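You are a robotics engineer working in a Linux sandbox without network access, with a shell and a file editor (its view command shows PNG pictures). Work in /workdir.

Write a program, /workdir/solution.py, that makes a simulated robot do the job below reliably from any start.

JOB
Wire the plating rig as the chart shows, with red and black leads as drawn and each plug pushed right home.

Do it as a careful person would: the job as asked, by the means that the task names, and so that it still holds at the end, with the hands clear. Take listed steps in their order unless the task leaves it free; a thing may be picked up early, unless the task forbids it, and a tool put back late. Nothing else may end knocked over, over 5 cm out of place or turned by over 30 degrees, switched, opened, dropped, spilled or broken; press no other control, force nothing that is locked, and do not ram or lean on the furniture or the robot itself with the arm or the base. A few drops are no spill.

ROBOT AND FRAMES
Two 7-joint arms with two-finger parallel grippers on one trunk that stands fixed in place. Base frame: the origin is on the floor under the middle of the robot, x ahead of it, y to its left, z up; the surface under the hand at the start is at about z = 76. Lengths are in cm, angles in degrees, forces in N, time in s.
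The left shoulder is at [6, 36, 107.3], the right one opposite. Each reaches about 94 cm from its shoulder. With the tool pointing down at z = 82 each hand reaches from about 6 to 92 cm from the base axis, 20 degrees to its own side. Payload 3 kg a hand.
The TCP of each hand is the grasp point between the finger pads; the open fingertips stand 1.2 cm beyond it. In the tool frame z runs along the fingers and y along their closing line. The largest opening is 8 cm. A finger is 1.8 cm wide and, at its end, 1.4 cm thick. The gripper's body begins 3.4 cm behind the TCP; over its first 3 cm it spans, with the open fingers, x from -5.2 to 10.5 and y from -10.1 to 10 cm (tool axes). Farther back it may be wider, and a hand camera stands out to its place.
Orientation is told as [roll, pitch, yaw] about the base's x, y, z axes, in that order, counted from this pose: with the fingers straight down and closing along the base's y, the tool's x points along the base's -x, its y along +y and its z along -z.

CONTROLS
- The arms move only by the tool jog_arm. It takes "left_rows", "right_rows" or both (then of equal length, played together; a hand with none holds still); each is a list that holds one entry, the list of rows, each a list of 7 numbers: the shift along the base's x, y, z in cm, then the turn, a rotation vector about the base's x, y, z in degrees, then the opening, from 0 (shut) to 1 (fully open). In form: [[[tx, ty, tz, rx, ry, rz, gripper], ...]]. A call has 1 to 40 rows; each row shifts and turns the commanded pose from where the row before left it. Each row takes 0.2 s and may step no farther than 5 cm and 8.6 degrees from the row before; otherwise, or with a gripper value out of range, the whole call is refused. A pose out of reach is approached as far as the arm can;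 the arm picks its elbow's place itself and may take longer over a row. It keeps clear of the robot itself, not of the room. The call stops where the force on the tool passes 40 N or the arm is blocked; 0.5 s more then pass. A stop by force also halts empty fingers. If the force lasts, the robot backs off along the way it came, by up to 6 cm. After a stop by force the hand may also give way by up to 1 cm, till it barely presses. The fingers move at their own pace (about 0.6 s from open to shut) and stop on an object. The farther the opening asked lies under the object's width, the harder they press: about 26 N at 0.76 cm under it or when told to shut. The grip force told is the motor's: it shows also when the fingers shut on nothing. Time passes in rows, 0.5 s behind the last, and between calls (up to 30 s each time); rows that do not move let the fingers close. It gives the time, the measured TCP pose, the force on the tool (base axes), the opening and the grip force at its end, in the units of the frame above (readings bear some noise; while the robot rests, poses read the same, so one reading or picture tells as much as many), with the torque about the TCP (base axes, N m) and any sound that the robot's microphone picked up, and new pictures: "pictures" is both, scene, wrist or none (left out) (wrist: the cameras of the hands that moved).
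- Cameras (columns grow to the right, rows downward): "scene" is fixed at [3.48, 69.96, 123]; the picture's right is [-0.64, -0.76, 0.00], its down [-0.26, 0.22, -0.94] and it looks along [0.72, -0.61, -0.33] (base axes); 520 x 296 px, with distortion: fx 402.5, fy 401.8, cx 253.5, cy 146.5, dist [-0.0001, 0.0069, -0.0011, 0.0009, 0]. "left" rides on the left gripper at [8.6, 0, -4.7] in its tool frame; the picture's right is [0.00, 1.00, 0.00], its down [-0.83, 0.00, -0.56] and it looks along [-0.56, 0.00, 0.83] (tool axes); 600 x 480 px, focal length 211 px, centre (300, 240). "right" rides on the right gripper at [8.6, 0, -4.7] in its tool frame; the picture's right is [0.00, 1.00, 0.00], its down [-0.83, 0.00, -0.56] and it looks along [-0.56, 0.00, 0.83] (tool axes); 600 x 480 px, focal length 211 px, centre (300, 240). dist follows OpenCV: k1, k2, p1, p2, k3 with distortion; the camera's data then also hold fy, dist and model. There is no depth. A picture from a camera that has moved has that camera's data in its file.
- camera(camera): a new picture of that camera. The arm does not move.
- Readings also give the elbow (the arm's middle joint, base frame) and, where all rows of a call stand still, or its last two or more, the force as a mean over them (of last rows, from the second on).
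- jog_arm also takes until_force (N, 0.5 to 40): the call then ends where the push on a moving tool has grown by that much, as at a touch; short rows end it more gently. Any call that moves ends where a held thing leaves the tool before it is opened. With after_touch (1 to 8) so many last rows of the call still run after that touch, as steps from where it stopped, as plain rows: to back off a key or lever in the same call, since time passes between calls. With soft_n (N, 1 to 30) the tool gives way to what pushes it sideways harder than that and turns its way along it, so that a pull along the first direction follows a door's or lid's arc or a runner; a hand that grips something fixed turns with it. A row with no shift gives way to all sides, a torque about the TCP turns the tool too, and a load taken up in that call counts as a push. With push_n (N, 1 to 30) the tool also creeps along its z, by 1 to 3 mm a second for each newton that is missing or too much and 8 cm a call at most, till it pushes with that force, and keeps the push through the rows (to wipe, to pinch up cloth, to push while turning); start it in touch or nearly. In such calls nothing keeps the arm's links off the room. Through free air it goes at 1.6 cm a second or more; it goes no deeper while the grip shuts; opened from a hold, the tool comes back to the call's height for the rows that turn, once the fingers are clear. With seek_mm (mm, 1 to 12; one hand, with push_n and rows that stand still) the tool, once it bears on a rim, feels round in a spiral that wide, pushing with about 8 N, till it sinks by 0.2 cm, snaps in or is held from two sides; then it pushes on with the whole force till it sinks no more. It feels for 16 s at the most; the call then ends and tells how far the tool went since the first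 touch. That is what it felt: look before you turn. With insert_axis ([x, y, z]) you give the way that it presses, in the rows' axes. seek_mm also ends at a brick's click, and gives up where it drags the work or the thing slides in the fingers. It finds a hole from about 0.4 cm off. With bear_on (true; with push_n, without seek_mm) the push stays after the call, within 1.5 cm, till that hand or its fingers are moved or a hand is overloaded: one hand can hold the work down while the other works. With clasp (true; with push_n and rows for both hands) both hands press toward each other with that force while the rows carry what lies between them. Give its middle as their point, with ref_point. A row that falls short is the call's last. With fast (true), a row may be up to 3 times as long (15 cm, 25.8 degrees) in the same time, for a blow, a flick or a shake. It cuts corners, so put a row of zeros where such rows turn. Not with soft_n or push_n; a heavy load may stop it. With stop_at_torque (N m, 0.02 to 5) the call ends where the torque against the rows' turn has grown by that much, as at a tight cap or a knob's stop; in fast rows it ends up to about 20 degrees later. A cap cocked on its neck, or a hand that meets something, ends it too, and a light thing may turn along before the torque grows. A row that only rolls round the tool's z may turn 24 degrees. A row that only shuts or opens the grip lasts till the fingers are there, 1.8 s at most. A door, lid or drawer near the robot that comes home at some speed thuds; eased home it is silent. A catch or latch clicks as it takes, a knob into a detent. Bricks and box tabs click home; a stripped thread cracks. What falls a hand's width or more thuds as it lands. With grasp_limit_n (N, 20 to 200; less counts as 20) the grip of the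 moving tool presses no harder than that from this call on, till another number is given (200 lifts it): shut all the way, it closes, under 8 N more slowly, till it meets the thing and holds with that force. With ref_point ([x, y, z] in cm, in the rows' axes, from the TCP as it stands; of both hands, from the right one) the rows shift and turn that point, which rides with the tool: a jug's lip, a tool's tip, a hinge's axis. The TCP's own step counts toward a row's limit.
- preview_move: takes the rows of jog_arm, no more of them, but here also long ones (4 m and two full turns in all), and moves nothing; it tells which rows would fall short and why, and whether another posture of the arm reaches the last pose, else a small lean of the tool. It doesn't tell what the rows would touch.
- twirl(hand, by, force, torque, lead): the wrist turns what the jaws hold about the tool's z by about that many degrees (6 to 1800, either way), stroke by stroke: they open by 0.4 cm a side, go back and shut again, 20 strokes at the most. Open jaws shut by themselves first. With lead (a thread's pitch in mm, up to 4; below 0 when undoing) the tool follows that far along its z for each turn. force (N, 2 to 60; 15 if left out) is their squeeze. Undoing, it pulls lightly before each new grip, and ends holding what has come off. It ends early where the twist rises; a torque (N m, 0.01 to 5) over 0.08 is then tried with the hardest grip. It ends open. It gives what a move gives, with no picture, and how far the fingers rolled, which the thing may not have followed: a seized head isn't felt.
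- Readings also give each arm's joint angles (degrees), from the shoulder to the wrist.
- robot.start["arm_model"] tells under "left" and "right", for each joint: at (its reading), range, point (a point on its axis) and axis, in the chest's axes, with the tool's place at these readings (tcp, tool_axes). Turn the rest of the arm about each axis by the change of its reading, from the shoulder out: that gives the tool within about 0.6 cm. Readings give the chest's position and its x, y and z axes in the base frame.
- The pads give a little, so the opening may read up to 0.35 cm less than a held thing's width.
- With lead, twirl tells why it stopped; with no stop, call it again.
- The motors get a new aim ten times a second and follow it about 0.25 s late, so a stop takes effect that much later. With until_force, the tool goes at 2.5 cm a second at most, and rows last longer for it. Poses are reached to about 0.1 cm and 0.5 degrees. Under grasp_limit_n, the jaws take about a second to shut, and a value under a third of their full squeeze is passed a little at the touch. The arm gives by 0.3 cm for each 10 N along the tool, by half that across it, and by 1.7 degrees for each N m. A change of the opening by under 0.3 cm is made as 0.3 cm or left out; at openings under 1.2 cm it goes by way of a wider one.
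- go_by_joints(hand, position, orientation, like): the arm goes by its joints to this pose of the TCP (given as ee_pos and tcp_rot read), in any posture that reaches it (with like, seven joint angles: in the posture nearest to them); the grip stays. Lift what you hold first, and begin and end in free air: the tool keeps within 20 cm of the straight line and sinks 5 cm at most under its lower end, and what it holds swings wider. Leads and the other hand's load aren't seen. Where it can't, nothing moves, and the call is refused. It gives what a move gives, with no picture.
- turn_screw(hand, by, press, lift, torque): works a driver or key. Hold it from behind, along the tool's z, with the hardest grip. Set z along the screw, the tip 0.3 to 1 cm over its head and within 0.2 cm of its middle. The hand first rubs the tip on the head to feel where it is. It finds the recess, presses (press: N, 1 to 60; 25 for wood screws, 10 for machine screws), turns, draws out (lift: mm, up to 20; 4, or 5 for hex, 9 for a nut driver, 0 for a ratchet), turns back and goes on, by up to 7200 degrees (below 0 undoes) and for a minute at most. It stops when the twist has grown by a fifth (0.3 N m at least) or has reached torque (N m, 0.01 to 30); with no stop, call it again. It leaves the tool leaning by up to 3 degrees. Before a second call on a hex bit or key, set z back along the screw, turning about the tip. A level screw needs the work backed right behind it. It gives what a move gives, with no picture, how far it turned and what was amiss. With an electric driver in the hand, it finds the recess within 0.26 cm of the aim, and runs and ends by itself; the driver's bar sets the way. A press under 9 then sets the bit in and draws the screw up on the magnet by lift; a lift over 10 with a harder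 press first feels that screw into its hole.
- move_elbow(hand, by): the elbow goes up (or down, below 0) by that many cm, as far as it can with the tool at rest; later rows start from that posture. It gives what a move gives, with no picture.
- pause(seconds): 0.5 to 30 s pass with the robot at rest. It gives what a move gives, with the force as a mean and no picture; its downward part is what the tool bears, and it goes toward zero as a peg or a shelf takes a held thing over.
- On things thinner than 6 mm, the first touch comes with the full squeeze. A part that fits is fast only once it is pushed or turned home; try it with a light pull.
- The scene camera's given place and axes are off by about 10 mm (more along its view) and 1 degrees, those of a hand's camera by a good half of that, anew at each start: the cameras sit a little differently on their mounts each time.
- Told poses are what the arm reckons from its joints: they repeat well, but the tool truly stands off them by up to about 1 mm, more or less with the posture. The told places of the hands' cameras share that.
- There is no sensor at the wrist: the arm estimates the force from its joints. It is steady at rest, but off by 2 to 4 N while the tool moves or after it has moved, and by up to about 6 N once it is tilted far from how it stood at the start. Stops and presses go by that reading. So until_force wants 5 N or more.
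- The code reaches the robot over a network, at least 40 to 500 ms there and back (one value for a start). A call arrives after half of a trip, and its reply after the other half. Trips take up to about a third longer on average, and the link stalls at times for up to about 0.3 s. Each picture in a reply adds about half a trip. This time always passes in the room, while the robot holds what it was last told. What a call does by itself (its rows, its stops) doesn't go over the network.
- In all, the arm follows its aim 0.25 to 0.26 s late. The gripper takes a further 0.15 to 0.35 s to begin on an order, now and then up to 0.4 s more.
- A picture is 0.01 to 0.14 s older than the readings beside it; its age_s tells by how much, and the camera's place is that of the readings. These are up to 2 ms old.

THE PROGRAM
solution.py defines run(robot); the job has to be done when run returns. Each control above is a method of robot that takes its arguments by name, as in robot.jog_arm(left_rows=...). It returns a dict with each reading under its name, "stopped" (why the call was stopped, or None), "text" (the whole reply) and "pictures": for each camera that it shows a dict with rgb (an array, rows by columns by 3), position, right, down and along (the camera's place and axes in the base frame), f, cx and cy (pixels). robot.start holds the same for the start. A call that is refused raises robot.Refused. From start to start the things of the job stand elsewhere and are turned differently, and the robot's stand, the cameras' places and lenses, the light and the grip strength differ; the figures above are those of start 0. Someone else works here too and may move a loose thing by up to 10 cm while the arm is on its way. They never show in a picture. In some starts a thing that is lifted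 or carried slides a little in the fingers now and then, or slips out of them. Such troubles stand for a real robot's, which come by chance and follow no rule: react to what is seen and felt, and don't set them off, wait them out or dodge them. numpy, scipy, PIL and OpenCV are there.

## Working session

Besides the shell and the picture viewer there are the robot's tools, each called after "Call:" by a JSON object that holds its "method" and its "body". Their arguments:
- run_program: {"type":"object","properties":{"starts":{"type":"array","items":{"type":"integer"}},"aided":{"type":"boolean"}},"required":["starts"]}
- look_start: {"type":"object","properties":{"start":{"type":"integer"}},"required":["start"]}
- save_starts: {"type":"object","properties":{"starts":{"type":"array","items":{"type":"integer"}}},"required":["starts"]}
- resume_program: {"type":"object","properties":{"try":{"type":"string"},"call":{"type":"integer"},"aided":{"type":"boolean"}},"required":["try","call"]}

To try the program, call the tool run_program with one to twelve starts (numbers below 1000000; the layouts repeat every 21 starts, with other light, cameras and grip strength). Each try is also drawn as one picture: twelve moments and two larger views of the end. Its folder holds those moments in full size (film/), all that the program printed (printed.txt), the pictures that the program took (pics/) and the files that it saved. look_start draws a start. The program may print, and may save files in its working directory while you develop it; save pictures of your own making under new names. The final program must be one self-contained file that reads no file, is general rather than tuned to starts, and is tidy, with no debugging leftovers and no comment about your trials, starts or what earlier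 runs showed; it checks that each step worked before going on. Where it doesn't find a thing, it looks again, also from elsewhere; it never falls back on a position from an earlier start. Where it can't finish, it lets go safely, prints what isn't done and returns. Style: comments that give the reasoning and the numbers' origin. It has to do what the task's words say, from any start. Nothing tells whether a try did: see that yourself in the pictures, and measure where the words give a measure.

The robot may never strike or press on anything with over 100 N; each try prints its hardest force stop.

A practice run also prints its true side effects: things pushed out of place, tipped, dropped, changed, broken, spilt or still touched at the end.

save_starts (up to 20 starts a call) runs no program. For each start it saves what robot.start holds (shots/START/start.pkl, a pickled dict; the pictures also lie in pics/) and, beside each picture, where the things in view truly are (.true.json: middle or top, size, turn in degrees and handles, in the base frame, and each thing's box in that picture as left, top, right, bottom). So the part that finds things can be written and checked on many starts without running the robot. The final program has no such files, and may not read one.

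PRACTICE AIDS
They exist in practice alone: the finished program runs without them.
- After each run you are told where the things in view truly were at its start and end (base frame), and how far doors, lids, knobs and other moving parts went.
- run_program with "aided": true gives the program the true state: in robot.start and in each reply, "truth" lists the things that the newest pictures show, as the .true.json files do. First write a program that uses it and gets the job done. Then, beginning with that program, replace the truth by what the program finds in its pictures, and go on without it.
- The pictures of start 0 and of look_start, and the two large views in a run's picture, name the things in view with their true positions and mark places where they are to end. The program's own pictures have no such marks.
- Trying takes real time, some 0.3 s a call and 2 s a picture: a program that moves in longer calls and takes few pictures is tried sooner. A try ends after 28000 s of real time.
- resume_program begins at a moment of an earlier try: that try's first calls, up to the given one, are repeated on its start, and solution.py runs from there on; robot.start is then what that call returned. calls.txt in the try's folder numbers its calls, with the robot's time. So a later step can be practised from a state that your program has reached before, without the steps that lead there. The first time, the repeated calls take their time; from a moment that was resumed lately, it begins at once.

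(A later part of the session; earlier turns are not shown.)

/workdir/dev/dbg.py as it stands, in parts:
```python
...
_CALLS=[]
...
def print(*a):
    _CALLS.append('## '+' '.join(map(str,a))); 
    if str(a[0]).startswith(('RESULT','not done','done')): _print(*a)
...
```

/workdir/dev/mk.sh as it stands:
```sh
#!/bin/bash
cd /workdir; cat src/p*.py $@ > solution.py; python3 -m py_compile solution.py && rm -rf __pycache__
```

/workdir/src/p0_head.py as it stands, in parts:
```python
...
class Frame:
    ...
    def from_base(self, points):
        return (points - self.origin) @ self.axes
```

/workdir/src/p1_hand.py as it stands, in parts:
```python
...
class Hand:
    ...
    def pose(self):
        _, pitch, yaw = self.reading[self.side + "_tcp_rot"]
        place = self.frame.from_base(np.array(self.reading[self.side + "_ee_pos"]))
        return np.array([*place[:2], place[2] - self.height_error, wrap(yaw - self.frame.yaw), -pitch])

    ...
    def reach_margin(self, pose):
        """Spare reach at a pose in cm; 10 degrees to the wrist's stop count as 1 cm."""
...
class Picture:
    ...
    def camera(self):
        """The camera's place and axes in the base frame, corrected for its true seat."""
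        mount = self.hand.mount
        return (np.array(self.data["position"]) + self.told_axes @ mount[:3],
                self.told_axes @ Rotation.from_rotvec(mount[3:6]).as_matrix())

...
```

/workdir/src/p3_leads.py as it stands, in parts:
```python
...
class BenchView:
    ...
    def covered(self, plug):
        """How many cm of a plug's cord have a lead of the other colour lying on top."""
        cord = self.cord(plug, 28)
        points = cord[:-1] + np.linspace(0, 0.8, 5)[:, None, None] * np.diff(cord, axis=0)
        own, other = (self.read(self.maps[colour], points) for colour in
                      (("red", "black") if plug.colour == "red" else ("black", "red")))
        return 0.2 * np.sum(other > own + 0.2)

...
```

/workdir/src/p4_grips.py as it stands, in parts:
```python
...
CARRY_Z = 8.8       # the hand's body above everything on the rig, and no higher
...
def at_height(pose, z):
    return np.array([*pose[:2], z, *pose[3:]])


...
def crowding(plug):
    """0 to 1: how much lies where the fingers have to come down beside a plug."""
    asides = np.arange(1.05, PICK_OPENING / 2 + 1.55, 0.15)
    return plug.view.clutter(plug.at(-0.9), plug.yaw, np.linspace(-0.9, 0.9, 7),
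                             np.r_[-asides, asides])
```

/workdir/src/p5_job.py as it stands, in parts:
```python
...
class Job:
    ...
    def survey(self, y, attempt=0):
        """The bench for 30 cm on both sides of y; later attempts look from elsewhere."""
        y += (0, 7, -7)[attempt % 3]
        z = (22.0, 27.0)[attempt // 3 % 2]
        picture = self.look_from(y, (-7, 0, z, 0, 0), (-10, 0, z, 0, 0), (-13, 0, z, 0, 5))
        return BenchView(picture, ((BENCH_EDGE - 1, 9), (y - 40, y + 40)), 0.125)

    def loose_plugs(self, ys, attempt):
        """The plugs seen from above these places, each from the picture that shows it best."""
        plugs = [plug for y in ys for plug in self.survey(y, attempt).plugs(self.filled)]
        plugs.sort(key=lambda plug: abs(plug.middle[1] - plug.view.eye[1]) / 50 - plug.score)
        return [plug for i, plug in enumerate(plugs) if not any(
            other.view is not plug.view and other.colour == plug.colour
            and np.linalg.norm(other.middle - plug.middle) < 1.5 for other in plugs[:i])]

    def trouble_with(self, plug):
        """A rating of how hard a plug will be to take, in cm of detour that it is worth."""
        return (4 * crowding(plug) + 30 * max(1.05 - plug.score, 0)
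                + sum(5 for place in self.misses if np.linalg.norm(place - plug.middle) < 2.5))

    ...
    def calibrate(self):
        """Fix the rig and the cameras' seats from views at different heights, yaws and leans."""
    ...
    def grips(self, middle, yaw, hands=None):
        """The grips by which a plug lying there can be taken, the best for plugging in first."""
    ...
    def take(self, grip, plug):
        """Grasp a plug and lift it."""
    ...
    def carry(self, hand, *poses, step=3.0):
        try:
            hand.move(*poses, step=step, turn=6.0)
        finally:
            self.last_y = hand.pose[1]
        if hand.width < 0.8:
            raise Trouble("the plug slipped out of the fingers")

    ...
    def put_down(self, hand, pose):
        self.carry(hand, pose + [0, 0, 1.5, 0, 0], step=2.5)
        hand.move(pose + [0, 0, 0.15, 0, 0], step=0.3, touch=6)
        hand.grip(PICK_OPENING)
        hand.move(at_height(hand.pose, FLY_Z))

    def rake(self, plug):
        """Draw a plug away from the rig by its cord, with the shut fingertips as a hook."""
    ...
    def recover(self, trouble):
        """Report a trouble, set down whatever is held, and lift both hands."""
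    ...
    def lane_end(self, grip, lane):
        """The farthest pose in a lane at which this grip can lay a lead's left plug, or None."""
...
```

```bash
cd /workdir; cat src/p4_grips.py; sed -n 1,330p src/p5_job.py
```

```text
# --------------------------------------------------------------------------------------------
# Where a hand fits, and how it can hold a plug

FLY_Z = 12.5        # fingertips above everything on the rig
CARRY_Z = 8.8       # the hand's body above everything on the rig, and no higher
PICK_OPENING = 2.6  # 6 mm to spare on each side of a plug
PLUG_LEAN = 22.0    # the least lean at which the hand stays off the instruments at a socket


def fingertip_drop(lean):
    """How far the fingers' lowest corner lies under the TCP."""
    return 1.23 * np.cos(np.radians(lean)) + 0.87 * np.sin(np.radians(abs(lean)))


def hand_shape(opening):
    """Points that fill the hand, in the tool's axes."""
    half = opening / 2
    parts = [(-0.9, 0.9, half + 1.4, -1.0, 1.2), (-1.1, 1.1, half + 2.7, -3.4, -1.0),   # fingers
             (-2.5, 2.5, 10.1, -9.0, -3.4),                                             # body
             (-5.2, -2.5, 2.5, -9.0, -4.3), (2.5, 10.5, 2.5, -9.0, -5.0)]     # bracket, camera
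    return np.concatenate([
        np.stack(np.meshgrid(*[np.linspace(a, b, int((b - a) / 1.2) + 2) for a, b in
                               ((x0, x1), (-y, y), (z0, z1))]), -1).reshape(-1, 3)
        for x0, x1, y, z0, z1 in parts])


OPEN_HAND, SHUT_HAND = hand_shape(PICK_OPENING), hand_shape(0.0)


def fits(pose, filled, shape=OPEN_HAND, margin=0.5):
    """Whether the hand at a pose keeps off the rig and the plugs in the `filled` sockets."""
    x, y, z = (shape @ tool_axes(*pose[3:]).T + pose[:3]).T
    plugs = [(-4.5, SOCKETS[k, 1] - 0.7, SOCKETS[k, 1] + 0.7, SOCKET_Z + 0.7) for k in filled]
    return not any(((x > front - margin) & (y > right - margin) & (y < left + margin)
                    & (z < top + margin)).any() for front, right, left, top in OBSTACLES + plugs)


def at_height(pose, z):
    return np.array([*pose[:2], z, *pose[3:]])


class Grip:
    """A way to hold a plug.  Only with the pin away from the camera can it be plugged in."""

    def __init__(self, hand, backwards, lean):
        self.hand, self.backwards, self.lean = hand, backwards, lean
        # The pads take the rear half of the body, so that they stay off the instrument's front.
        self.along = -0.3 if backwards else -1.1
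        # The TCP's height over the plug's axis, with the fingertips 1 mm off the bench.
        self.rise = fingertip_drop(lean) + 0.1 - PLUG_RADIUS

    def pose(self, middle, yaw):
        """The hand's pose when the plug is level at that place and yaw."""
        place = np.array(middle) + self.along * heading(yaw) + [0, 0, self.rise]
        return np.array([*place, wrap(yaw + 180 * self.backwards), self.lean])

    def socket_pose(self, socket, gap):
        """The hand's pose when the plug's body is `gap` short of a socket."""
        return self.pose(SOCKETS[socket] - [BODY_FRONT + gap, 0, 0], 0.0)

    def reaches(self, pose, spare=0.5):
        return min(self.hand.reach_margin(pose),
                   self.hand.reach_margin(at_height(pose, FLY_Z))) > spare

    def serves(self, socket):
        return (not self.backwards and self.lean == PLUG_LEAN
                and self.reaches(self.socket_pose(socket, 0.0), 1.0))


def crowding(plug):
    """0 to 1: how much lies where the fingers have to come down beside a plug."""
    asides = np.arange(1.05, PICK_OPENING / 2 + 1.55, 0.15)
    return plug.view.clutter(plug.at(-0.9), plug.yaw, np.linspace(-0.9, 0.9, 7),
                             np.r_[-asides, asides])


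# --------------------------------------------------------------------------------------------
# The job

# The chart's five leads, as the sockets that they join; the right-hand one is plugged first.
CHART = [(9, 7), (8, 5), (6, 3), (4, 0), (2, 1)]
# The lanes, as where a lead's left plug is laid.  4 cm leave room for a finger between them.
LANES = [(-17.0, 84.0), (-13.0, 80.0), (-9.0, 76.0), (-5.0, 72.0)]
WORK_X = -14.0          # here the hand fits at any yaw, well inside the bench's edge
BENCH_HEIGHT = 76.0     # as told; only where the search begins


class Job:
    def __init__(self, robot):
        self.robot, self.frame = robot, Frame()
        self.left, self.right = self.hands = [Hand(robot, side, self.frame)
                                              for side in ("left", "right")]
        self.filled = set()     # sockets that were seen to hold a plug
        self.misses = []        # places where a try at a plug has failed
        self.last_y = 0.0       # where the plug in work was last seen or held

    # ---- Getting about and looking

    def park(self, hand):
        """Lift a hand and take it out to its own side, away from the bench."""
        rest = np.array([*self.frame.from_base(np.array([48.0, 52.0 * hand.sign, 108.0])), 0, 0])
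        if np.linalg.norm(hand.pose[:3] - rest[:3]) > 3:
            hand.move(at_height(hand.pose, max(hand.pose[2], FLY_Z + 3)), rest)

    def fly(self, hand, pose, opening=PICK_OPENING):
        """Take an empty hand to a pose by a way above the rig, with the other one parked."""
        self.park(self.right if hand is self.left else self.left)
        way = [at_height(p, FLY_Z) for p in (hand.pose, pose) if p[2] < FLY_Z - 0.5]
        hand.move(*way, pose, opening=opening)

    def look_from(self, y, *stances):
        """A picture from the first stance near y that the nearer hand, or else the other, reaches.

        A stance is a left hand's pose with its y counted from there; the right hand mirrors it.
        """
        for hand in sorted(self.hands, key=lambda hand: abs(hand.pose[1] - y) + hand.pose[2]):
            for stance in stances:
                pose = np.array(stance) * [1, hand.sign, 1, hand.sign, 1] + [0, y, 0, 0, 0]
                if hand.reach_margin(pose) > 1.0:
                    self.fly(hand, pose)
                    return hand.look()
        raise Trouble("no hand reaches the place to look from")

    def survey(self, y, attempt=0):
        """The bench for 30 cm on both sides of y; later attempts look from elsewhere."""
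        y += (0, 7, -7)[attempt % 3]
        z = (22.0, 27.0)[attempt // 3 % 2]
        picture = self.look_from(y, (-7, 0, z, 0, 0), (-10, 0, z, 0, 0), (-13, 0, z, 0, 5))
        return BenchView(picture, ((BENCH_EDGE - 1, 9), (y - 40, y + 40)), 0.125)

    def loose_plugs(self, ys, attempt):
        """The plugs seen from above these places, each from the picture that shows it best."""
        plugs = [plug for y in ys for plug in self.survey(y, attempt).plugs(self.filled)]
        plugs.sort(key=lambda plug: abs(plug.middle[1] - plug.view.eye[1]) / 50 - plug.score)
        return [plug for i, plug in enumerate(plugs) if not any(
            other.view is not plug.view and other.colour == plug.colour
            and np.linalg.norm(other.middle - plug.middle) < 1.5 for other in plugs[:i])]

    def trouble_with(self, plug):
        """A rating of how hard a plug will be to take, in cm of detour that it is worth."""
        return (4 * crowding(plug) + 30 * max(1.05 - plug.score, 0)
                + sum(5 for place in self.misses if np.linalg.norm(place - plug.middle) < 2.5))

    # ---- Setting up

    def locate_rig(self):
        """Find the rig in the first pictures, or else from other places; returns the pictures."""
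        pictures = [Picture(hand, self.robot.start["pictures"][hand.side]) for hand in self.hands]
        for x, y, z, lean in [(58, 18, 104, 0), (52, 30, 112, 10), (60, 26, 100, 5), (0, 0, 0, 0)]:
            found = find_rig(pictures, BENCH_HEIGHT)
            if found:
                self.frame.place(*found)
                for search in (4.0, 2.0, 1.0):
                    sightings = [(picture, find_sockets(picture, search)) for picture in pictures]
                    if sum(len(sockets) for _, sockets in sightings) < 4:
                        break
                    adjust(self.frame, self.hands, sightings)
                else:
                    return pictures
            if z:
                self.frame.place(np.zeros(3), 0.0)
                for hand in self.hands:
                    hand.mount = np.zeros(7)
                    hand.move([x, y * hand.sign, z, 0, lean])
                pictures = [hand.look() for hand in self.hands]
        raise Trouble("the rig is not to be seen")

    def calibrate(self):
        """Fix the rig and the cameras' seats from views at different heights, yaws and leans."""
        pictures = self.locate_rig()
        sightings = [(picture, find_sockets(picture, 1.0)) for picture in pictures]
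        for hand in (self.right, self.left):
            for x, y, z, yaw, lean in [(-10, 18, 22, 0, -10), (-11, 10, 14, 40, 0),
                                       (-9, 14, 9, 0, 20), (-10, 18, 15, -40, 0)]:
                self.fly(hand, np.array([x, y * hand.sign, z, yaw * hand.sign, lean]))
                pictures.append(hand.look())
                sightings.append((pictures[-1], find_sockets(pictures[-1], 2.0)))
                adjust(self.frame, self.hands, sightings)
        sightings = [(picture, find_sockets(picture, 0.6)) for picture in pictures]
        miss = adjust(self.frame, self.hands, sightings)
        count = sum(len(sockets) for _, sockets in sightings)
        if count < 20 or miss > 1.0:
            raise Trouble("the cameras do not agree on where the sockets are")
        for hand in (self.right, self.left):
            self.feel_bench(hand)
        print(f"rig at {np.round(self.frame.origin, 2)}, yaw {self.frame.yaw:.2f}; "
              f"{count} sightings, {miss:.2f} px", [round(h.height_error, 2) for h in self.hands])

    def feel_bench(self, hand):
        """The cameras give the bench's height to 2 mm; a grasp needs it to 1 mm."""
        for x, y in ((-12, 44), (-6, 48), (-16, 50)):
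            pose = np.array([x, y * hand.sign, fingertip_drop(PLUG_LEAN), 0, PLUG_LEAN])
            self.fly(hand, pose + [0, 0, 1.8, 0, 0])
            touched = hand.move(pose - [0, 0, 0.7, 0, 0], step=0.15, touch=6)
            error = hand.pose[2] - pose[2]
            hand.move(at_height(pose, FLY_Z))
            if touched and abs(error) < 0.33:
                hand.height_error = error
                return

    # ---- Handling one plug

    def grips(self, middle, yaw, hands=None):
        """The grips by which a plug lying there can be taken, the best for plugging in first."""
        found = []
        for backwards, lean in ((False, PLUG_LEAN), (False, 0.0), (True, 0.0), (True, PLUG_LEAN)):
            grips = [Grip(hand, backwards, lean) for hand in hands or self.hands]
            pose = grips[0].pose([*middle[:2], PLUG_RADIUS], yaw)
            grips = [grip for grip in grips if grip.reaches(pose)]
            if grips and fits(pose, self.filled):
                found += sorted(grips, key=lambda grip: -grip.hand.reach_margin(pose))
        return found

    def lower(self, hand, pose):
        """Go gently down to a pose on the bench; returns how far above it something is in the way."""
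        hand.move(pose + [0, 0, 1.6, 0, 0], step=2.5)
        hand.move(pose, step=0.25, touch=6)
        return hand.pose[2] - pose[2]

    def look_closer(self, grip, plug):
        """The hand's pose for a grip, from a new picture taken right above it."""
        self.fly(grip.hand, at_height(grip.pose(plug.middle, plug.yaw), FLY_Z))
        view = BenchView(grip.hand.look(), [(c - 8, c + 8) for c in plug.middle[:2]], 0.08)
        for seen in view.plugs(self.filled):
            apart = seen.middle - plug.middle
            if (seen.colour == plug.colour and abs(wrap(seen.yaw - plug.yaw)) < 25
                    and np.linalg.norm(apart) < 1.5 and abs(apart @ heading(plug.yaw + 90)) < 0.9):
                pose = grip.pose(seen.middle, seen.yaw)
                if not fits(pose, self.filled, margin=0.2):
                    raise Trouble(f"the {plug} lies too near the rig")
                return seen, pose
        raise Trouble(f"the {plug} is no longer there")

    def take(self, grip, plug):
        """Grasp a plug and lift it."""
        hand = grip.hand
        self.misses.append(plug.middle)
        for _ in range(4):
            plug, pose = self.look_closer(grip, plug)
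            hand.move(at_height(pose, CARRY_Z))
            if self.lower(hand, pose) < 0.2:
                break
            # A finger stands on a neighbouring lead.  Opening under light pressure rolls it aside.
            hand.shift(z=-0.12)
            hand.grip(PICK_OPENING + 3.0)
            hand.shift(z=2.0)
        else:
            raise Trouble(f"there is no room for the fingers beside the {plug}")
        width = hand.grip(0.0)
        # The pads give by about 1 mm.
        if abs(width - (2 * PLUG_RADIUS - 0.1)) > 0.22:
            hand.grip(PICK_OPENING)
            raise Trouble(f"the fingers shut to {width} cm on the {plug}")
        self.misses.pop()
        grip.rise = hand.pose[2] - PLUG_RADIUS
        self.carry(hand, at_height(hand.pose, CARRY_Z), step=2.0)

    def carry(self, hand, *poses, step=3.0):
        try:
            hand.move(*poses, step=step, turn=6.0)
        finally:
            self.last_y = hand.pose[1]
        if hand.width < 0.8:
            raise Trouble("the plug slipped out of the fingers")

    def draw_to(self, hand, goal):
        """Carry a plug to above a pose.  A lead that is pulled to the right first comes out
        along its own line, since it would take any lead along that it is dragged across."""
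        way = [at_height(goal, CARRY_Z)]
        if hand.pose[1] > goal[1] + 20 and hand.pose[3] * goal[3] >= -1e-6 and hand.pose[3] < 0:
            corner = np.array([hand.pose[0], goal[1] + 15, CARRY_Z, *hand.pose[3:]])
            if hand.reach_margin(corner) > 0.5:
                way.insert(0, corner)
        self.carry(hand, *way)

    def put_down(self, hand, pose):
        self.carry(hand, pose + [0, 0, 1.5, 0, 0], step=2.5)
        hand.move(pose + [0, 0, 0.15, 0, 0], step=0.3, touch=6)
        hand.grip(PICK_OPENING)
        hand.move(at_height(hand.pose, FLY_Z))

    def rake(self, plug):
        """Draw a plug away from the rig by its cord, with the shut fingertips as a hook."""
        best = None
        for back, point in enumerate(plug.view.cord(plug, 12)):
            for behind in (2.0, 1.6, 1.25):
                for lean in (10.0, 20.0, 28.0):
                    # The fingertips' middle lies 1.2 cm beyond the TCP.
                    tips = point + [behind, 0, 0]
                    pose = np.array([tips[0] - 1.2 * np.sin(np.radians(lean)), tips[1],
                                     fingertip_drop(lean) + 0.12, 0, lean])
                    hand = max(self.hands, key=lambda hand: hand.reach_margin(pose)
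                               - 0.5 * abs(hand.pose[1] - pose[1]))
                    if hand.reach_margin(pose) < 0.5:
                        hand = self.right if hand is self.left else self.left
                    if hand.reach_margin(pose) < 0.5 or not fits(pose, self.filled, SHUT_HAND, 0.25):
                        continue
                    cost = (10 * plug.view.clutter(tips, 90.0, np.linspace(-1.5, 1.5, 9),
                                                   np.linspace(-0.95, 0.95, 11))
                            + 0.4 * abs(back - 1) - behind + lean / 30)
                    if best is None or cost < best[0]:
                        best = cost, hand, pose
        self.misses.append(plug.middle)
        if best is None:
            raise Trouble(f"there is no room behind the {plug}")
        _, hand, pose = best
        self.fly(hand, at_height(pose, FLY_Z), opening=0.0)
        self.lower(hand, pose)
        end = np.array([max(min(WORK_X + 2, pose[0] - 4), WORK_X - 1), *pose[1:]])
        hand.move(at_height(end, hand.pose[2]), step=1.2)
        hand.move(hand.pose + [0.5, 0, 1, 0, 0], at_height(end, FLY_Z))

    def recover(self, trouble):
        """Report a trouble, set down whatever is held, and lift both hands."""
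        print("trouble:", trouble)
        for hand in self.hands:
            try:
                if hand.opening == 0 and hand.width > 0.8:
                    pose = hand.pose
                    pose[0], pose[2] = min(pose[0], WORK_X + 2), fingertip_drop(pose[4]) + 0.1
                    self.carry(hand, at_height(pose, max(hand.pose[2], 3.0)), step=1.5)
                    self.put_down(hand, pose)
            except Trouble as further:
                print("trouble:", further)
            if hand.pose[2] < FLY_Z - 0.5:
                try:
                    hand.grip(max(hand.opening, PICK_OPENING if hand.width > 0.3 else 0.0))
                    hand.move(at_height(hand.pose, FLY_Z), step=2.0)
                except Trouble as further:
                    print("trouble:", further)

    # ---- Clearing the strip in front of the rig

    def lane_end(self, grip, lane):
        """The farthest pose in a lane at which this grip can lay a lead's left plug, or None."""
        for y in np.arange(lane[1], 66.0, -2.0):
            for yaw in (90.0, 75.0, 105.0):
                pose = grip.pose([lane[0], y, PLUG_RADIUS], yaw)
                if grip.reaches(pose) and fits(pose, self.filled):
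                    return pose
        return None

    def clear_strip(self):
        """Pull all leads but one into the lanes, nearest first, each by its left plug."""
        lanes, failures = list(LANES), 0
        for _ in range(25):
            try:
                heads = [plug for plug in self.loose_plugs([45, 14], failures)
                         if 0 < plug.yaw < 180 and plug.middle[1] < 60]
                print("heads:", ", ".join(f"{p} {p.yaw:.0f} s{p.score:.2f} c{crowding(p):.2f} o{p.view.covered(p):.1f}" for p in heads))
                if len(heads) <= 1:
                    return

                def ways(plug):
                    found = [(grip, self.lane_end(grip, lanes[0]))
                             for grip in self.grips(plug.middle, plug.yaw, [self.left])]
                    return [way for way in found if way[1] is not None]

                plug = min(heads, key=lambda plug: plug.middle[0] + self.trouble_with(plug)
                           + 6 * min(plug.view.covered(plug), 1.0) + (0 if ways(plug) else 5))
                if not ways(plug):
                    print("raking the", plug)
                    self.rake(plug)
                    continue
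                grip, end = max(ways(plug), key=lambda way: round(way[1][1] / 3))
                print("laying the", plug, "in the lane at", lanes[0], grip.backwards, grip.lean, np.round(end, 1))
                self.take(grip, plug)
                entry = grip.pose([lanes[0][0], max(plug.middle[1] + 8, 26), 0], 90.0)
                self.carry(self.left, at_height(entry, CARRY_Z), at_height(end, CARRY_Z))
                self.put_down(self.left, end)
                lanes.pop(0)
                if not lanes:
                    return
            except Trouble as trouble:
                failures += 1
                self.recover(trouble)

    # ---- Making the connections

    def free_end(self, colours, attempt):
        """The right-hand plug of a loose lead: of the one that lies nearest to the rig."""
        for y in (self.last_y, 35.0, -15.0, 60.0):
            plugs = [plug for plug in self.survey(y, attempt).plugs(self.filled)
                     if plug.colour in colours and (plug.yaw < 30 or attempt >= 6)]
            if plugs:
                return min(plugs, key=lambda plug: self.trouble_with(plug)
                           + min(plug.middle[1], 28) + 0.3 * plug.middle[0])
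        raise Trouble(f"no loose {' or '.join(colours)} lead is to be seen")

    def far_end(self, socket, attempt):
        """The loose plug of the lead that is plugged into a socket."""
        for offset in (18.0, -12.0):
            view = self.survey(SOCKETS[socket, 1] + offset, attempt)
            plug = view.other_end(socket, view.plugs(self.filled))
            if plug:
                return plug
        raise Trouble(f"the other end of the lead in {SOCKET_NAMES[socket]} is not to be seen")

    def resting_place(self, grip, socket, anchor):
        """Where to lay the held plug so that one of the hands can take it on to its socket.

        That is left of all finished cords if may be, and with slack to an `anchor` socket.
        """
        edge = max(SOCKETS[k, 1] for k in self.filled | {socket})
```

```bash
cd /workdir; sed -n 331,800p src/p5_job.py; cat dev/dbg.py dev/res.py
```

```text
        side = -1 if anchor is None else 1
        for y in edge + np.array([7, 10, 13, 16, 19, 22, 4, 1, -2, -6]):
            for yaw in side * np.array([50.0, 70.0, 90.0]):
                middle = np.array([WORK_X, y, PLUG_RADIUS])
                pose = grip.pose(middle, yaw)
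                if anchor is not None and np.linalg.norm(middle - SOCKETS[anchor]) > CORD_LENGTH - 3:
                    continue
                # The cord's spring may turn the plug a little when it is let go.
                if grip.reaches(pose) and fits(pose, self.filled) and all(
                        any(other.serves(socket) for other in self.grips(middle, turned))
                        for turned in (yaw, side * min(abs(yaw) + 25, 95))):
                    return pose
        return None

    def push_home(self, grip, socket):
        """Push the held plug, whose pin is in the socket, until it bottoms, and let go."""
        hand = grip.hand
        # The socket's spring takes about 12 N, 4 mm before the bottom.
        beyond = grip.socket_pose(socket, -0.9)[0] - hand.pose[0]
        hand.shift(x=beyond, step=0.15, touch=20)
        print("pushed to", round(grip.socket_pose(socket, 0)[0] - hand.pose[0], 2))
        hand.grip(PICK_OPENING)
        hand.move(hand.pose + [-1, 0, 3, 0, 0], at_height(hand.pose - [2, 0, 0, 0, 0], FLY_Z), step=2.0)

    def insert(self, grip, socket):
        """Bring the held plug's pin into a socket; returns whether it went in."""
        hand = grip.hand
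        pin = PIN_TIP - BODY_FRONT
        before, home = grip.socket_pose(socket, pin + 0.8), grip.socket_pose(socket, 0.0)
        self.draw_to(hand, before - [4, 0, 0, 0, 0])
        self.carry(hand, before + [-1.5, 0, 1.5, 0, 0], before, step=1.5)
        self.carry(hand, before)
        hand.move(home, step=0.25, touch=7)
        print("touch at", round(home[0] - hand.pose[0], 2))
        if home[0] - hand.pose[0] > pin - 0.6:
            hand.seek(5, 9)
            print("seek to", round(home[0] - hand.pose[0], 2))
        if home[0] - hand.pose[0] > pin - 0.6 or hand.width < 0.8:
            self.carry(hand, before - [1.5, 0, 0, 0, 0], step=1.0)
            return False
        self.push_home(grip, socket)
        return True

    def gap(self, socket):
        """Look down on a socket: how far its plug stands out from home, or None for no plug."""
        picture = self.look_from(SOCKETS[socket, 1], (-2, 7.4, 13, 60, 0), (-4.5, 7.4, 13, 60, 0),
                                 (-6, 7.4, 13, 60, 5))
        return gap_at(picture, socket)

    def check(self, socket):
        """Whether a socket holds a plug right home; one that stands out is pushed once more."""
        for _ in range(3):
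            gap = self.gap(socket)
            print("gap", socket, gap and round(gap, 2))
            if gap is None:
                self.filled.discard(socket)
                return False
            self.filled.add(socket)
            if gap < 0.22:
                return True
            grip = max((Grip(hand, False, PLUG_LEAN) for hand in self.hands),
                       key=lambda grip: grip.hand.reach_margin(grip.socket_pose(socket, 0)))
            pose = grip.socket_pose(socket, gap)
            self.fly(grip.hand, at_height(pose, FLY_Z))
            if self.lower(grip.hand, pose) > 0.3 or grip.hand.grip(0.0) < 0.8:
                grip.hand.grip(PICK_OPENING)
                raise Trouble(f"the plug in {SOCKET_NAMES[socket]} could not be taken again")
            self.push_home(grip, socket)
        return False

    def plug_in(self, socket, anchor=None):
        """Fill a socket: from a loose lead, or with the other end of the lead in `anchor`."""
        failures = 0
        for _ in range(16):
            try:
                if socket not in self.filled:
                    plug = (self.free_end([SOCKET_COLOURS[socket]], failures) if anchor is None
                            else self.far_end(anchor, failures))
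                    self.last_y = plug.middle[1]
                    if not self.bring(plug, socket, anchor):
                        continue
                if self.check(socket):
                    print(SOCKET_NAMES[socket], "is plugged")
                    return
            except Trouble as trouble:
                failures += 1
                self.recover(trouble)
        raise Trouble(f"{SOCKET_NAMES[socket]} could not be plugged")

    def bring(self, plug, socket, anchor):
        """Take a plug one step toward its socket; returns whether it is in."""
        grips = self.grips(plug.middle, plug.yaw)
        for grip in grips:
            if grip.serves(socket):
                print("taking the", plug, round(plug.yaw), grip.hand.side, "to", socket)
                self.take(grip, plug)
                if self.insert(grip, socket):
                    return True
                print("trouble: the pin did not find", SOCKET_NAMES[socket])
                place = self.resting_place(grip, socket, anchor)
                if place is None:
                    raise Trouble("there is no good place to lay the plug down")
                self.carry(grip.hand, at_height(grip.hand.pose, CARRY_Z), at_height(place, CARRY_Z))
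                self.put_down(grip.hand, place)
                return False
        for grip in grips:
            place = self.resting_place(grip, socket, anchor)
            if place is not None:
                print("handing over the", plug, round(plug.yaw), grip.hand.side, np.round(place, 1))
                self.take(grip, plug)
                self.draw_to(grip.hand, place)
                self.put_down(grip.hand, place)
                return False
        print("raking the", plug)
        self.rake(plug)
        return False

    def wire(self):
        # The lead that was left in front of the rig goes first; either colour suits the tank.
        self.last_y = -15.0
        first = self.free_end(["red", "black"], 0)
        order = sorted(CHART[:2], key=lambda pair: SOCKET_COLOURS[pair[0]] != first.colour)
        self.last_y = first.middle[1]
        for right, left in order + CHART[2:]:
            self.plug_in(right)
            self.plug_in(left, right)
            self.last_y, self.misses = 35.0, []


def run(robot):
    job = Job(robot)
    try:
        job.calibrate()
        job.clear_strip()
        job.wire()
        print("RESULT", [job.check(k) for k in range(10)])
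    except Trouble as trouble:
        job.recover(trouble)
        print("not done", trouble)
    for hand in job.hands:
        job.park(hand)


# ---- development wrapper
import pickle as _pk, time as _tm
_LOG=[]
_look0=Hand.look
def _look(self):
    r=self.robot.camera(camera=self.side)
    p=Picture(self, r["pictures"][self.side])
    _LOG.append(dict(side=self.side,data=dict(p.data),tcp=p.tcp,tool=p.tool,width=p.width,mount=self.mount.copy(),origin=self.frame.origin.copy(),yaw=self.frame.yaw,truth=r.get('truth'),clock=r.get('clock'),call=len(_CALLS),rgb=p.data['rgb'],tag=str(len(_CALLS))))
    _CALLS.append('look %s #%d'%(self.side,len(_LOG)-1))
    return p
Hand.look=_look
_CALLS=[]
_jog0=Hand._jog
def _jog(self,rows,**o):
    o0=dict(o)
    s=_jog0(self,rows,**o); r=self.reading
    snd=[l for l in r['text'].split('\n') if 'sound' in l.lower() or 'seek' in l.lower()]
    if r.get('truth') and self.opening==0 and self.width>.8:
        T=[self.frame.from_base(np.array(t['centre'])) for t in r['truth'] if t['name'].endswith('plug')]
        if T:
            c=min(T,key=lambda c:np.linalg.norm(c-self.pose[:3])); d=c-self.pose[:3]; y=self.pose[3]
            if np.linalg.norm(d)<5: snd.append('inhand %.2f %.2f %.2f'%(d@heading(y),d@heading(y+90),d[2]))
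    s0=s and s.replace('the force on the tool','F')[:75]
    _CALLS.append('%s n%d %s -> %s w%.2f F%s t%.1f %s %s'%(self.side,len(rows),o0,np.round(self.pose,2).tolist(),self.width,r[self.side+'_force'],r['clock'],s0 or '',snd or ''))
    return s
Hand._jog=_jog
_print=print
def print(*a):
    _CALLS.append('## '+' '.join(map(str,a))); 
    if str(a[0]).startswith(('RESULT','not done','done')): _print(*a)
_run0=run
def run(robot):
    try: _run0(robot)
    finally:
        for l in _LOG: l.pop('rgb')
        _print('troubles',sum('## trouble' in c for c in _CALLS),'rakes',sum('## raking' in c for c in _CALLS),'relays',sum('## handing' in c for c in _CALLS),'seeks',sum('## seek' in c for c in _CALLS))
        _pk.dump(_LOG,open('log.pkl','wb')); open('trace.txt','w').write('\n'.join(_CALLS)+'\n')


def resumed(robot, run, start):
    import pickle
    st=pickle.load(open('/workdir/shots/%d/start.pkl'%(start%21),'rb'))
    for k in st: robot.start.setdefault(k,st[k])
    r=robot.pause(seconds=.5); robot.start.update({k:v for k,v in r.items() if k!='pictures'})
    job=Job(robot); L=pickle.load(open('/workdir/runs/%s/log.pkl'%run,'rb'))
    job.frame.place(L[-1]['origin'],L[-1]['yaw'])
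    for h in job.hands: h.mount=[l for l in L if l['side']==h.side][-1]['mount']
    return job
```

```bash
cd /workdir; ls runs; ls runs/009_start0 runs/009_start0/film; grep '##' runs/009_start0/trace.txt | head -50; cat dev/sv3.py; cat dev/lib.py
```

```text
002_start1
004_start0
005_start0
006_start0
007_start0
007_start10
007_start2
007_start20
008_start0
009_start0
009_start2
009_start20
runs/009_start0:
calls.txt
film
film.png
log.pkl
pics
printed.txt
solution.py
trace.txt

runs/009_start0/film:
00_0s.png
01_25s.png
02_60s.png
03_86s.png
04_112s.png
05_142s.png
06_199s.png
07_252s.png
08_312s.png
09_388s.png
10_541s.png
11_607s.png
## rig at [78.98  3.02 76.05], yaw -0.03; 59 sightings, 0.17 px [np.float64(0.04), np.float64(-0.03)]
## heads: red plug at (-15.9, 14.1) 90 s1.45 c0.00 o0.0, red plug at (-2.4, 15.4) 74 s1.40 c0.30 o0.0, red plug at (-10.2, 14.5) 88 s1.39 c0.23 o0.0, black plug at (-6.2, 23.7) 86 s1.52 c0.00 o2.2, black plug at (-10.6, 25.1) 86 s1.54 c0.00 o0.0
## laying the red plug at (-15.9, 14.1) in the lane at (-17.0, 84.0) False 0.0 [-17.   82.9   1.3  90.    0. ]
## heads: red plug at (-2.3, 15.6) 76 s1.49 c0.99 o0.0, red plug at (-10.2, 14.5) 88 s1.46 c0.07 o0.0, black plug at (-6.1, 23.8) 86 s1.52 c0.00 o2.2, black plug at (-10.5, 25.1) 86 s1.52 c0.00 o0.0
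## raking the black plug at (-10.5, 25.1)
## heads: red plug at (-10.2, 14.4) 88 s1.58 c0.48 o0.0, red plug at (-2.4, 15.4) 76 s1.47 c0.38 o0.0, black plug at (-6.2, 23.7) 86 s1.51 c0.00 o2.2, black plug at (-15.2, 24.9) 98 s1.49 c0.00 o0.0
## laying the black plug at (-15.2, 24.9) in the lane at (-13.0, 80.0) True 0.0 [-13.   79.7   1.3 -90.    0. ]
## heads: red plug at (-2.4, 15.4) 76 s1.46 c0.09 o0.0, red plug at (-10.2, 14.4) 88 s1.40 c0.00 o0.0, black plug at (-6.2, 23.6) 86 s1.48 c0.00 o2.8
## raking the red plug at (-10.2, 14.4)
## heads: red plug at (-2.4, 15.5) 76 s1.49 c0.20 o0.0, red plug at (-15.2, 14.2) 100 s1.47 c0.00 o0.0, black plug at (-6.2, 23.7) 86 s1.46 c0.00 o2.4
## laying the red plug at (-15.2, 14.2) in the lane at (-9.0, 76.0) True 0.0 [ -9.   75.7   1.3 -90.    0. ]
## heads: red plug at (-2.4, 15.4) 76 s1.48 c0.44 o0.0, black plug at (-6.1, 23.7) 86 s1.48 c0.00 o2.6
## raking the red plug at (-2.4, 15.4)
## heads: red plug at (-9.4, 15.6) 70 s1.51 c1.00 o0.0, black plug at (-6.6, 22.4) 60 s1.41 c0.00 o1.6
## raking the black plug at (-6.6, 22.4)
## heads: red plug at (-13.2, 16.0) 94 s1.57 c0.75 o0.0, black plug at (-13.5, 23.5) 84 s1.43 c0.00 o2.0
## laying the red plug at (-13.2, 16.0) in the lane at (-5.0, 72.0) False 0.0 [-5.  70.9  1.3 90.   0. ]
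## handing over the black plug at (-13.6, 39.3) -92 left [-14.7 -16.3   1.6 -50.   22. ]
## taking the black plug at (-14.2, -17.2) -50 right to 9
## touch at 0.5
## pushed to -0.07
## gap 9 -0.04
## TANK CATHODE is plugged
## taking the black plug at (-18.1, 6.6) 90 right to 7
## touch at 1.47
## seek to 0.53
## pushed to 0.01
## gap 7 -0.08
## RHEOSTAT IN is plugged
## handing over the red plug at (-17.0, 43.8) -90 left [-14.7  -3.6   1.6 -50.   22. ]
## taking the red plug at (-14.2, -4.7) -60 right to 8
## touch at 0.48
## pushed to 0.45
## gap 8 0.52
## pushed to -0.01
## gap 8 -0.08
## TANK ANODE is plugged
## trouble: the other end of the lead in TANK ANODE is not to be seen
## trouble: the other end of the lead in TANK ANODE is not to be seen
## trouble: the other end of the lead in TANK ANODE is not to be seen
## trouble: the other end of the lead in TANK ANODE is not to be seen
## trouble: the other end of the lead in TANK ANODE is not to be seen
## trouble: the other end of the lead in TANK ANODE is not to be seen
## trouble: the other end of the lead in TANK ANODE is not to be seen
## trouble: the other end of the lead in TANK ANODE is not to be seen
## trouble: the other end of the lead in TANK ANODE is not to be seen
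## trouble: the other end of the lead in TANK ANODE is not to be seen
## trouble: the other end of the lead in TANK ANODE is not to be seen
## trouble: the other end of the lead in TANK ANODE is not to be seen
## trouble: the other end of the lead in TANK ANODE is not to be seen
# surveys on a common y axis: sv3.py run first last [cols] [cell]
exec(open('/workdir/dev/lib.py').read())
ims=[]
for arg in sys.argv[1].split(','):
  run,a,b=arg.split(':')
  for k,p in enumerate(load(run)):
    if int(a)<=k<=int(b) and p.tcp[2]>95:
        im,v=flat(p,((-24,3),(p.eye[1]-36,p.eye[1]+36)),float(sys.argv[3]) if len(sys.argv)>3 else .19,False)
        ims.append(label(im,'%s #%d'%(run[9:],k)))
grid(ims,int(sys.argv[2]))
import pickle,time,json,sys,glob
exec(''.join(open(f).read() for f in sorted(glob.glob('/workdir/src/p*.py'))))
class _H: pass
def load(run):
    L=pickle.load(open('/workdir/runs/%s/log.pkl'%run,'rb')); P=[]
    for l in L:
        p=Picture.__new__(Picture); h=_H(); h.mount=l['mount']; h.side=l['side']; F=Frame(); F.place(l['origin'],l['yaw'])
        p.hand,p.frame,p.data=h,F,l['data']; d=l['data']; p.rgb=np.asarray(d['rgb'],np.float32)
        p.told_axes=np.array([d['right'],d['down'],d['along']],float).T; p.tcp,p.tool,p.width=l['tcp'],l['tool'],l['width']; p.truth=l['truth']; p.log=l
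        P.append(p)
    return P
def flat(p,bounds=None,cell=.125,det=True,filled=()):
    e=p.eye
    if bounds is None: bounds=((-22,4),(e[1]-40,e[1]+40))
    v=BenchView(p,bounds,cell); a=np.clip(v.rgb*140/np.median(v.rgb[v.visible>0]),0,255).astype(np.uint8)[::-1,::-1,::-1].copy()
    H,W=a.shape[:2]
    def px(q): c=v.cells(np.array(q,float)); return (int(W-1-c[0]),int(H-1-c[1]))
    if det:
        for q in v.plugs(filled):
            cv2.line(a,px(q.at(3.2)),px(q.at(5)),(0,255,0),1); cv2.putText(a,'%.2f'%q.score,tuple(np.array(px(q.middle))+[-12,-7]),0,.35,(0,255,255),1)
    for y in range(-40,100,10):
        c=px([bounds[0][0]+.3,y,.4]); cv2.putText(a,str(y),(c[0]-6,c[1]),0,.35,(255,255,0),1)
    return a,v
def grid(ims,cols,out='/workdir/dev/a.png'):
    h=max(i.shape[0] for i in ims); w=max(i.shape[1] for i in ims); rows=(len(ims)+cols-1)//cols
    M=np.zeros((rows*h,cols*w,3),np.uint8)
    for k,i in enumerate(ims): M[(k//cols)*h:(k//cols)*h+i.shape[0],(k%cols)*w:(k%cols)*w+i.shape[1]]=i
    cv2.imwrite(out,M)
def label(a,t): cv2.putText(a,t,(3,12),0,.45,(255,255,255),1); return a
def true_plugs(p):
    out=[]; T=p.truth or []
    for t in T:
        if t['name'].endswith('plug'):
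            c=np.array(t['centre']); yaw=None
            ends={tuple(e) for u in T if u['name']==t['name'].split()[0]+' lead' for e in u['corners'] if abs(np.linalg.norm(np.array(e)-c)-2.7)<.2}
            if len(ends)==1: d=c-np.array(list(ends)[0]); yaw=np.degrees(np.arctan2(d[1],d[0]))-p.frame.yaw
            out.append((t['name'].split()[0],p.frame.from_base(c),yaw))
    return out
def start_pics(i):
    class R: pass
    r=R(); r.start=pickle.load(open('/workdir/shots/%d/start.pkl'%i,'rb'))
    F=Frame(); H=[Hand(r,s,F) for s in('left','right')]
    P=[Picture(h,r.start['pictures'][h.side]) for h in H]
    F.place(*find_rig(P,76))
    for s in (4,2,1): adjust(F,H,[(p,find_sockets(p,s)) for p in P])
    T=[t for c in ['scene','left','right'] for t in json.load(open('/workdir/shots/%d/pics/000_%s.true.json'%(i,c)))['things']]
    for p in P: p.truth=list({tuple(t['centre']):t for t in T}.values())
    return P
```

View /workdir/start0/pics/000_scene.png

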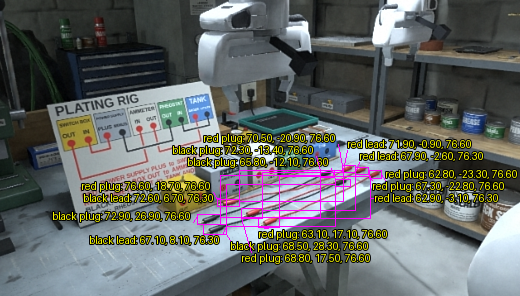

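```bash
cd /workdir; python3 dev/sv3.py 009_start0:8:45 4 0.19; python3 -c "
import cv2;print(cv2.imread('dev/a.png').shape)"; grep -n -A30 'handing over the red plug at (-17.0' runs/009_start0/trace.txt | cut -c1-200 | head -60
```

```text
(1001, 1516, 3)
217:## handing over the red plug at (-17.0, 43.8) -90 left [-14.7  -3.6   1.6 -50.   22. ]
218-left n12 {} -> [-16.93, 44.92, 12.39, -89.87, 22.1] w2.58 F[1.1, 0.9, 2.0] t396.3  
219-look left #39
220-left n1 {} -> [-16.94, 45.06, 8.73, -89.77, 21.8] w2.58 F[-0.2, 0.8, -0.3] t398.5  
221-left n3 {} -> [-16.91, 45.08, 3.28, -90.37, 22.1] w2.58 F[0.3, 1.7, 1.2] t400.2  
222-left n7 {'until_force': 6} -> [-16.91, 45.04, 1.58, -89.77, 22.1] w2.58 F[0.2, 2.7, 1.8] t402.6  
223-left n3 {} -> [-16.91, 45.04, 1.58, -89.87, 22.1] w1.20 F[0.2, 2.4, 1.6] t404.8  ['inhand 1.17 -0.09 -0.93']
224-left n4 {} -> [-16.9, 45.09, 8.8, -89.87, 22.1] w1.20 F[1.0, 2.4, -0.1] t406.6  ['inhand 1.12 -0.00 -0.95']
225-left n19 {} -> [-14.65, -3.52, 8.81, -49.97, 22.1] w1.20 F[0.0, 3.8, 0.8] t411.4  ['inhand 1.05 -0.01 -0.96']
226-left n3 {} -> [-14.81, -3.62, 3.1, -50.27, 21.8] w1.20 F[-1.7, 2.8, 0.3] t413.0  ['inhand 1.03 -0.03 -0.95']
227-left n5 {'until_force': 6} -> [-14.68, -3.51, 1.66, -50.07, 21.9] w1.20 F[-0.1, 3.5, 0.4] t415.0  ['inhand 1.08 0.01 -0.91']
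228-left n3 {} -> [-14.68, -3.5, 1.67, -49.57, 21.9] w2.60 F[0.1, 3.7, 2.2] t416.9  
229-left n3 {} -> [-14.69, -3.41, 12.52, -49.77, 21.8] w2.60 F[0.7, 0.7, 0.0] t418.5  
230-left n7 {} -> [-6.97, -3.74, 21.9, 0.03, -0.0] w2.60 F[-1.2, 1.8, 1.0] t420.9  
231-look left #40
232-## taking the red plug at (-14.2, -4.7) -60 right to 8
233-left n15 {} -> [-31.13, 49.07, 31.98, -0.17, 0.2] w2.60 F[0.5, 1.1, 0.1] t425.8  
234-right n13 {} -> [-14.68, -3.88, 12.34, -59.87, 22.3] w2.60 F[2.6, -0.6, 0.3] t429.4  
235-look right #41
236-right n1 {} -> [-14.9, -3.76, 8.88, -59.97, 22.0] w2.60 F[2.3, 2.0, 0.5] t431.4  
237-right n3 {} -> [-14.85, -3.67, 3.17, -59.87, 21.9] w2.60 F[1.3, 2.5, -1.0] t433.8  
238-right n7 {'until_force': 6} -> [-14.91, -3.74, 1.55, -60.27, 21.9] w2.60 F[1.7, 0.4, -2.1] t436.1  
239-right n3 {} -> [-14.91, -3.77, 1.54, -60.17, 21.9] w1.20 F[1.7, 0.4, -2.1] t438.1  ['inhand 1.10 -0.02 -0.89']
240-right n4 {} -> [-14.91, -3.76, 8.84, -60.27, 21.9] w1.20 F[3.7, 2.2, -1.7] t439.9  ['inhand 1.11 -0.02 -0.89']
241-right n11 {} -> [-8.89, -19.54, 8.79, -0.07, 21.9] w1.20 F[2.9, 2.0, -0.6] t443.2  ['inhand 1.02 -0.09 -0.84']
242-right n5 {} -> [-4.76, -19.61, 4.74, 0.33, 22.0] w1.20 F[0.1, 1.8, 0.7] t445.2  ['inhand 1.09 -0.03 -0.89']
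243-right n1 {} -> [-4.78, -19.64, 4.59, -0.17, 22.0] w1.20 F[0.6, 0.2, 0.8] t446.4  ['inhand 1.11 -0.09 -0.94']
244-right n10 {'until_force': 7} -> [-2.88, -19.45, 4.56, -0.17, 21.9] w1.20 F[2.9, 2.8, -1.7] t449.5 stopped in row 10 (right hand): F changed by as much as was asked; the comm ['inhand 1.11 -0.07 -0
245-## touch at 0.48
246-right n10 {'until_force': 20} -> [-2.85, -19.47, 4.55, 0.13, 21.7] w1.20 F[2.5, 1.2, 0.6] t451.6 stopped in row 6 (right hand): F changed by as much as was asked; the comma ['inhand 1.08 -0.05 -0.
247-## pushed to 0.45
```

View /workdir/dev/a.png

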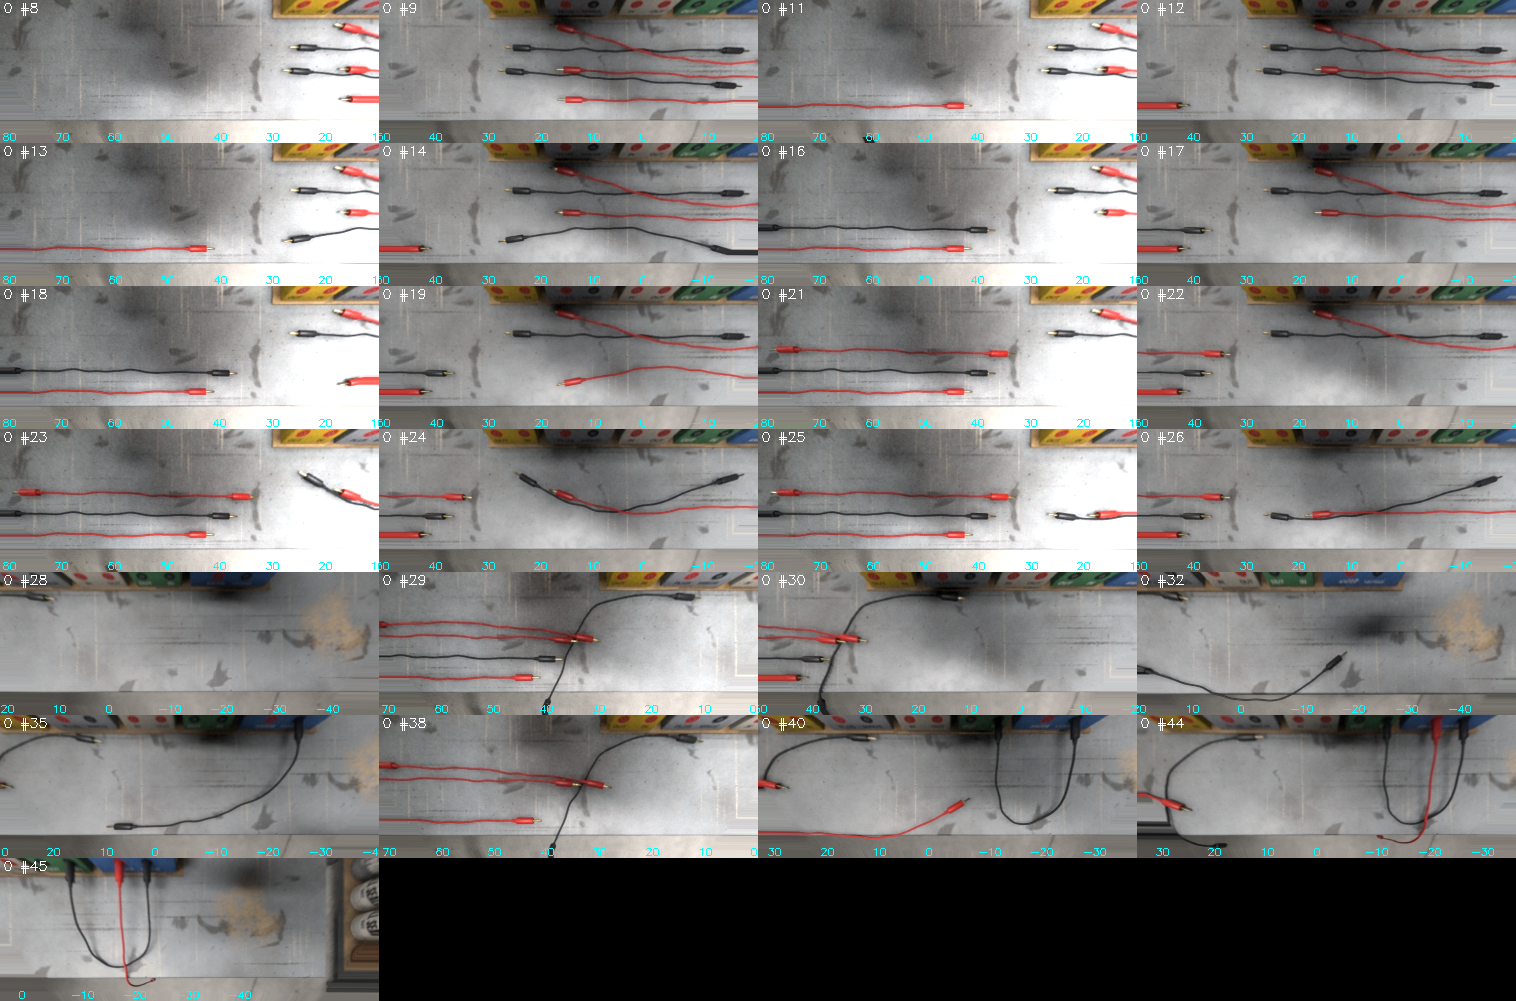

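```bash
cd /workdir; cat runs/009_start0/printed.txt | tail -30 | cut -c1-400; cat > dev/e5.py <<'EOF'

HOIST_Z=42.0
def _show(job,tag):
    r=job.robot.camera(camera='scene')
    T=[(t['name'][:3],np.round(job.frame.from_base(np.array(t['centre'])),1).tolist()) for t in r['truth'] if t['name'].endswith('plug')]
    _CALLS.append('scene'); print(tag,[t for t in T if t[1][2]>1.5 or t[1][1]>31])
def hoist(job,hand,plug):
    cord=plug.view.cord(plug,22)
    top=np.array([np.clip(cord[-1][0],-13,-6),cord[-1][1]+3,HOIST_Z,*hand.pose[3:]])
    while hand.reach_margin(top)<1: top[1]+=hand.sign
    print('top',np.round(top,1))
    job.carry(hand,at_height(top,33),top)
def lay(job,hand,end,x):
    start=np.array([-10,42,HOIST_Z,*end[3:]])
    job.carry(hand,start)
    _show(job,'hang0'); _show(job,'hang1')
    start[0]=max(x,-14)
    job.carry(hand,start,start+[0,3,-6,0,0],at_height(end,CARRY_Z)-[0,6,0,0,0],at_height(end,CARRY_Z))
def run(robot):
    job=Job(robot); job.calibrate(); self=job
    lanes=[(-16.0, 84.0), (-12.0, 80.0), (-8.0, 76.0), (-4.0, 72.0)]
    for _ in range(12):
        try:
            heads = [plug for plug in self.loose_plugs([45, 14], 0) if 0 < plug.yaw < 180 and plug.middle[1] < 60]
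            print("heads:", ", ".join(f"{p} {p.yaw:.0f} s{p.score:.2f} c{crowding(p):.2f} o{p.view.covered(p):.1f}" for p in heads))
            if len(heads)<=1 or not lanes: break
            def ways(plug):
                found = [(grip, self.lane_end(grip, lanes[0])) for grip in self.grips(plug.middle, plug.yaw, [self.left])]
                return [way for way in found if way[1] is not None]
            plug = min(heads, key=lambda plug: plug.middle[0] + self.trouble_with(plug) + 6 * min(plug.view.covered(plug), 1.0) + (0 if ways(plug) else 5))
            if not ways(plug):
                print("raking the", plug); self.rake(plug); continue
            grip, end = max(ways(plug), key=lambda way: round(way[1][1] / 3))
            print("laying the", plug, "in the lane at", lanes[0], grip.backwards, grip.lean, np.round(end, 1))
            self.take(grip, plug)
            hoist(job,self.left,plug); _show(job,'top')
            lay(job,self.left,end,lanes[0][0])
            self.put_down(self.left,end); lanes.pop(0); _show(job,'laid')
        except Trouble as t: self.recover(t)
    self.survey(62)
EOF
sed -i 's/max(min(WORK_X + 2, pose\[0\] - 4), WORK_X - 1)/max(min(-11.0, pose[0] - 3.5), -14.5)/' src/p5_job.py; dev/mk.sh dev/e5.py dev/dbg.py
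```

```text
not done AMMETER OUT could not be plugged
troubles 17 rakes 4 relays 2 seeks 1
```

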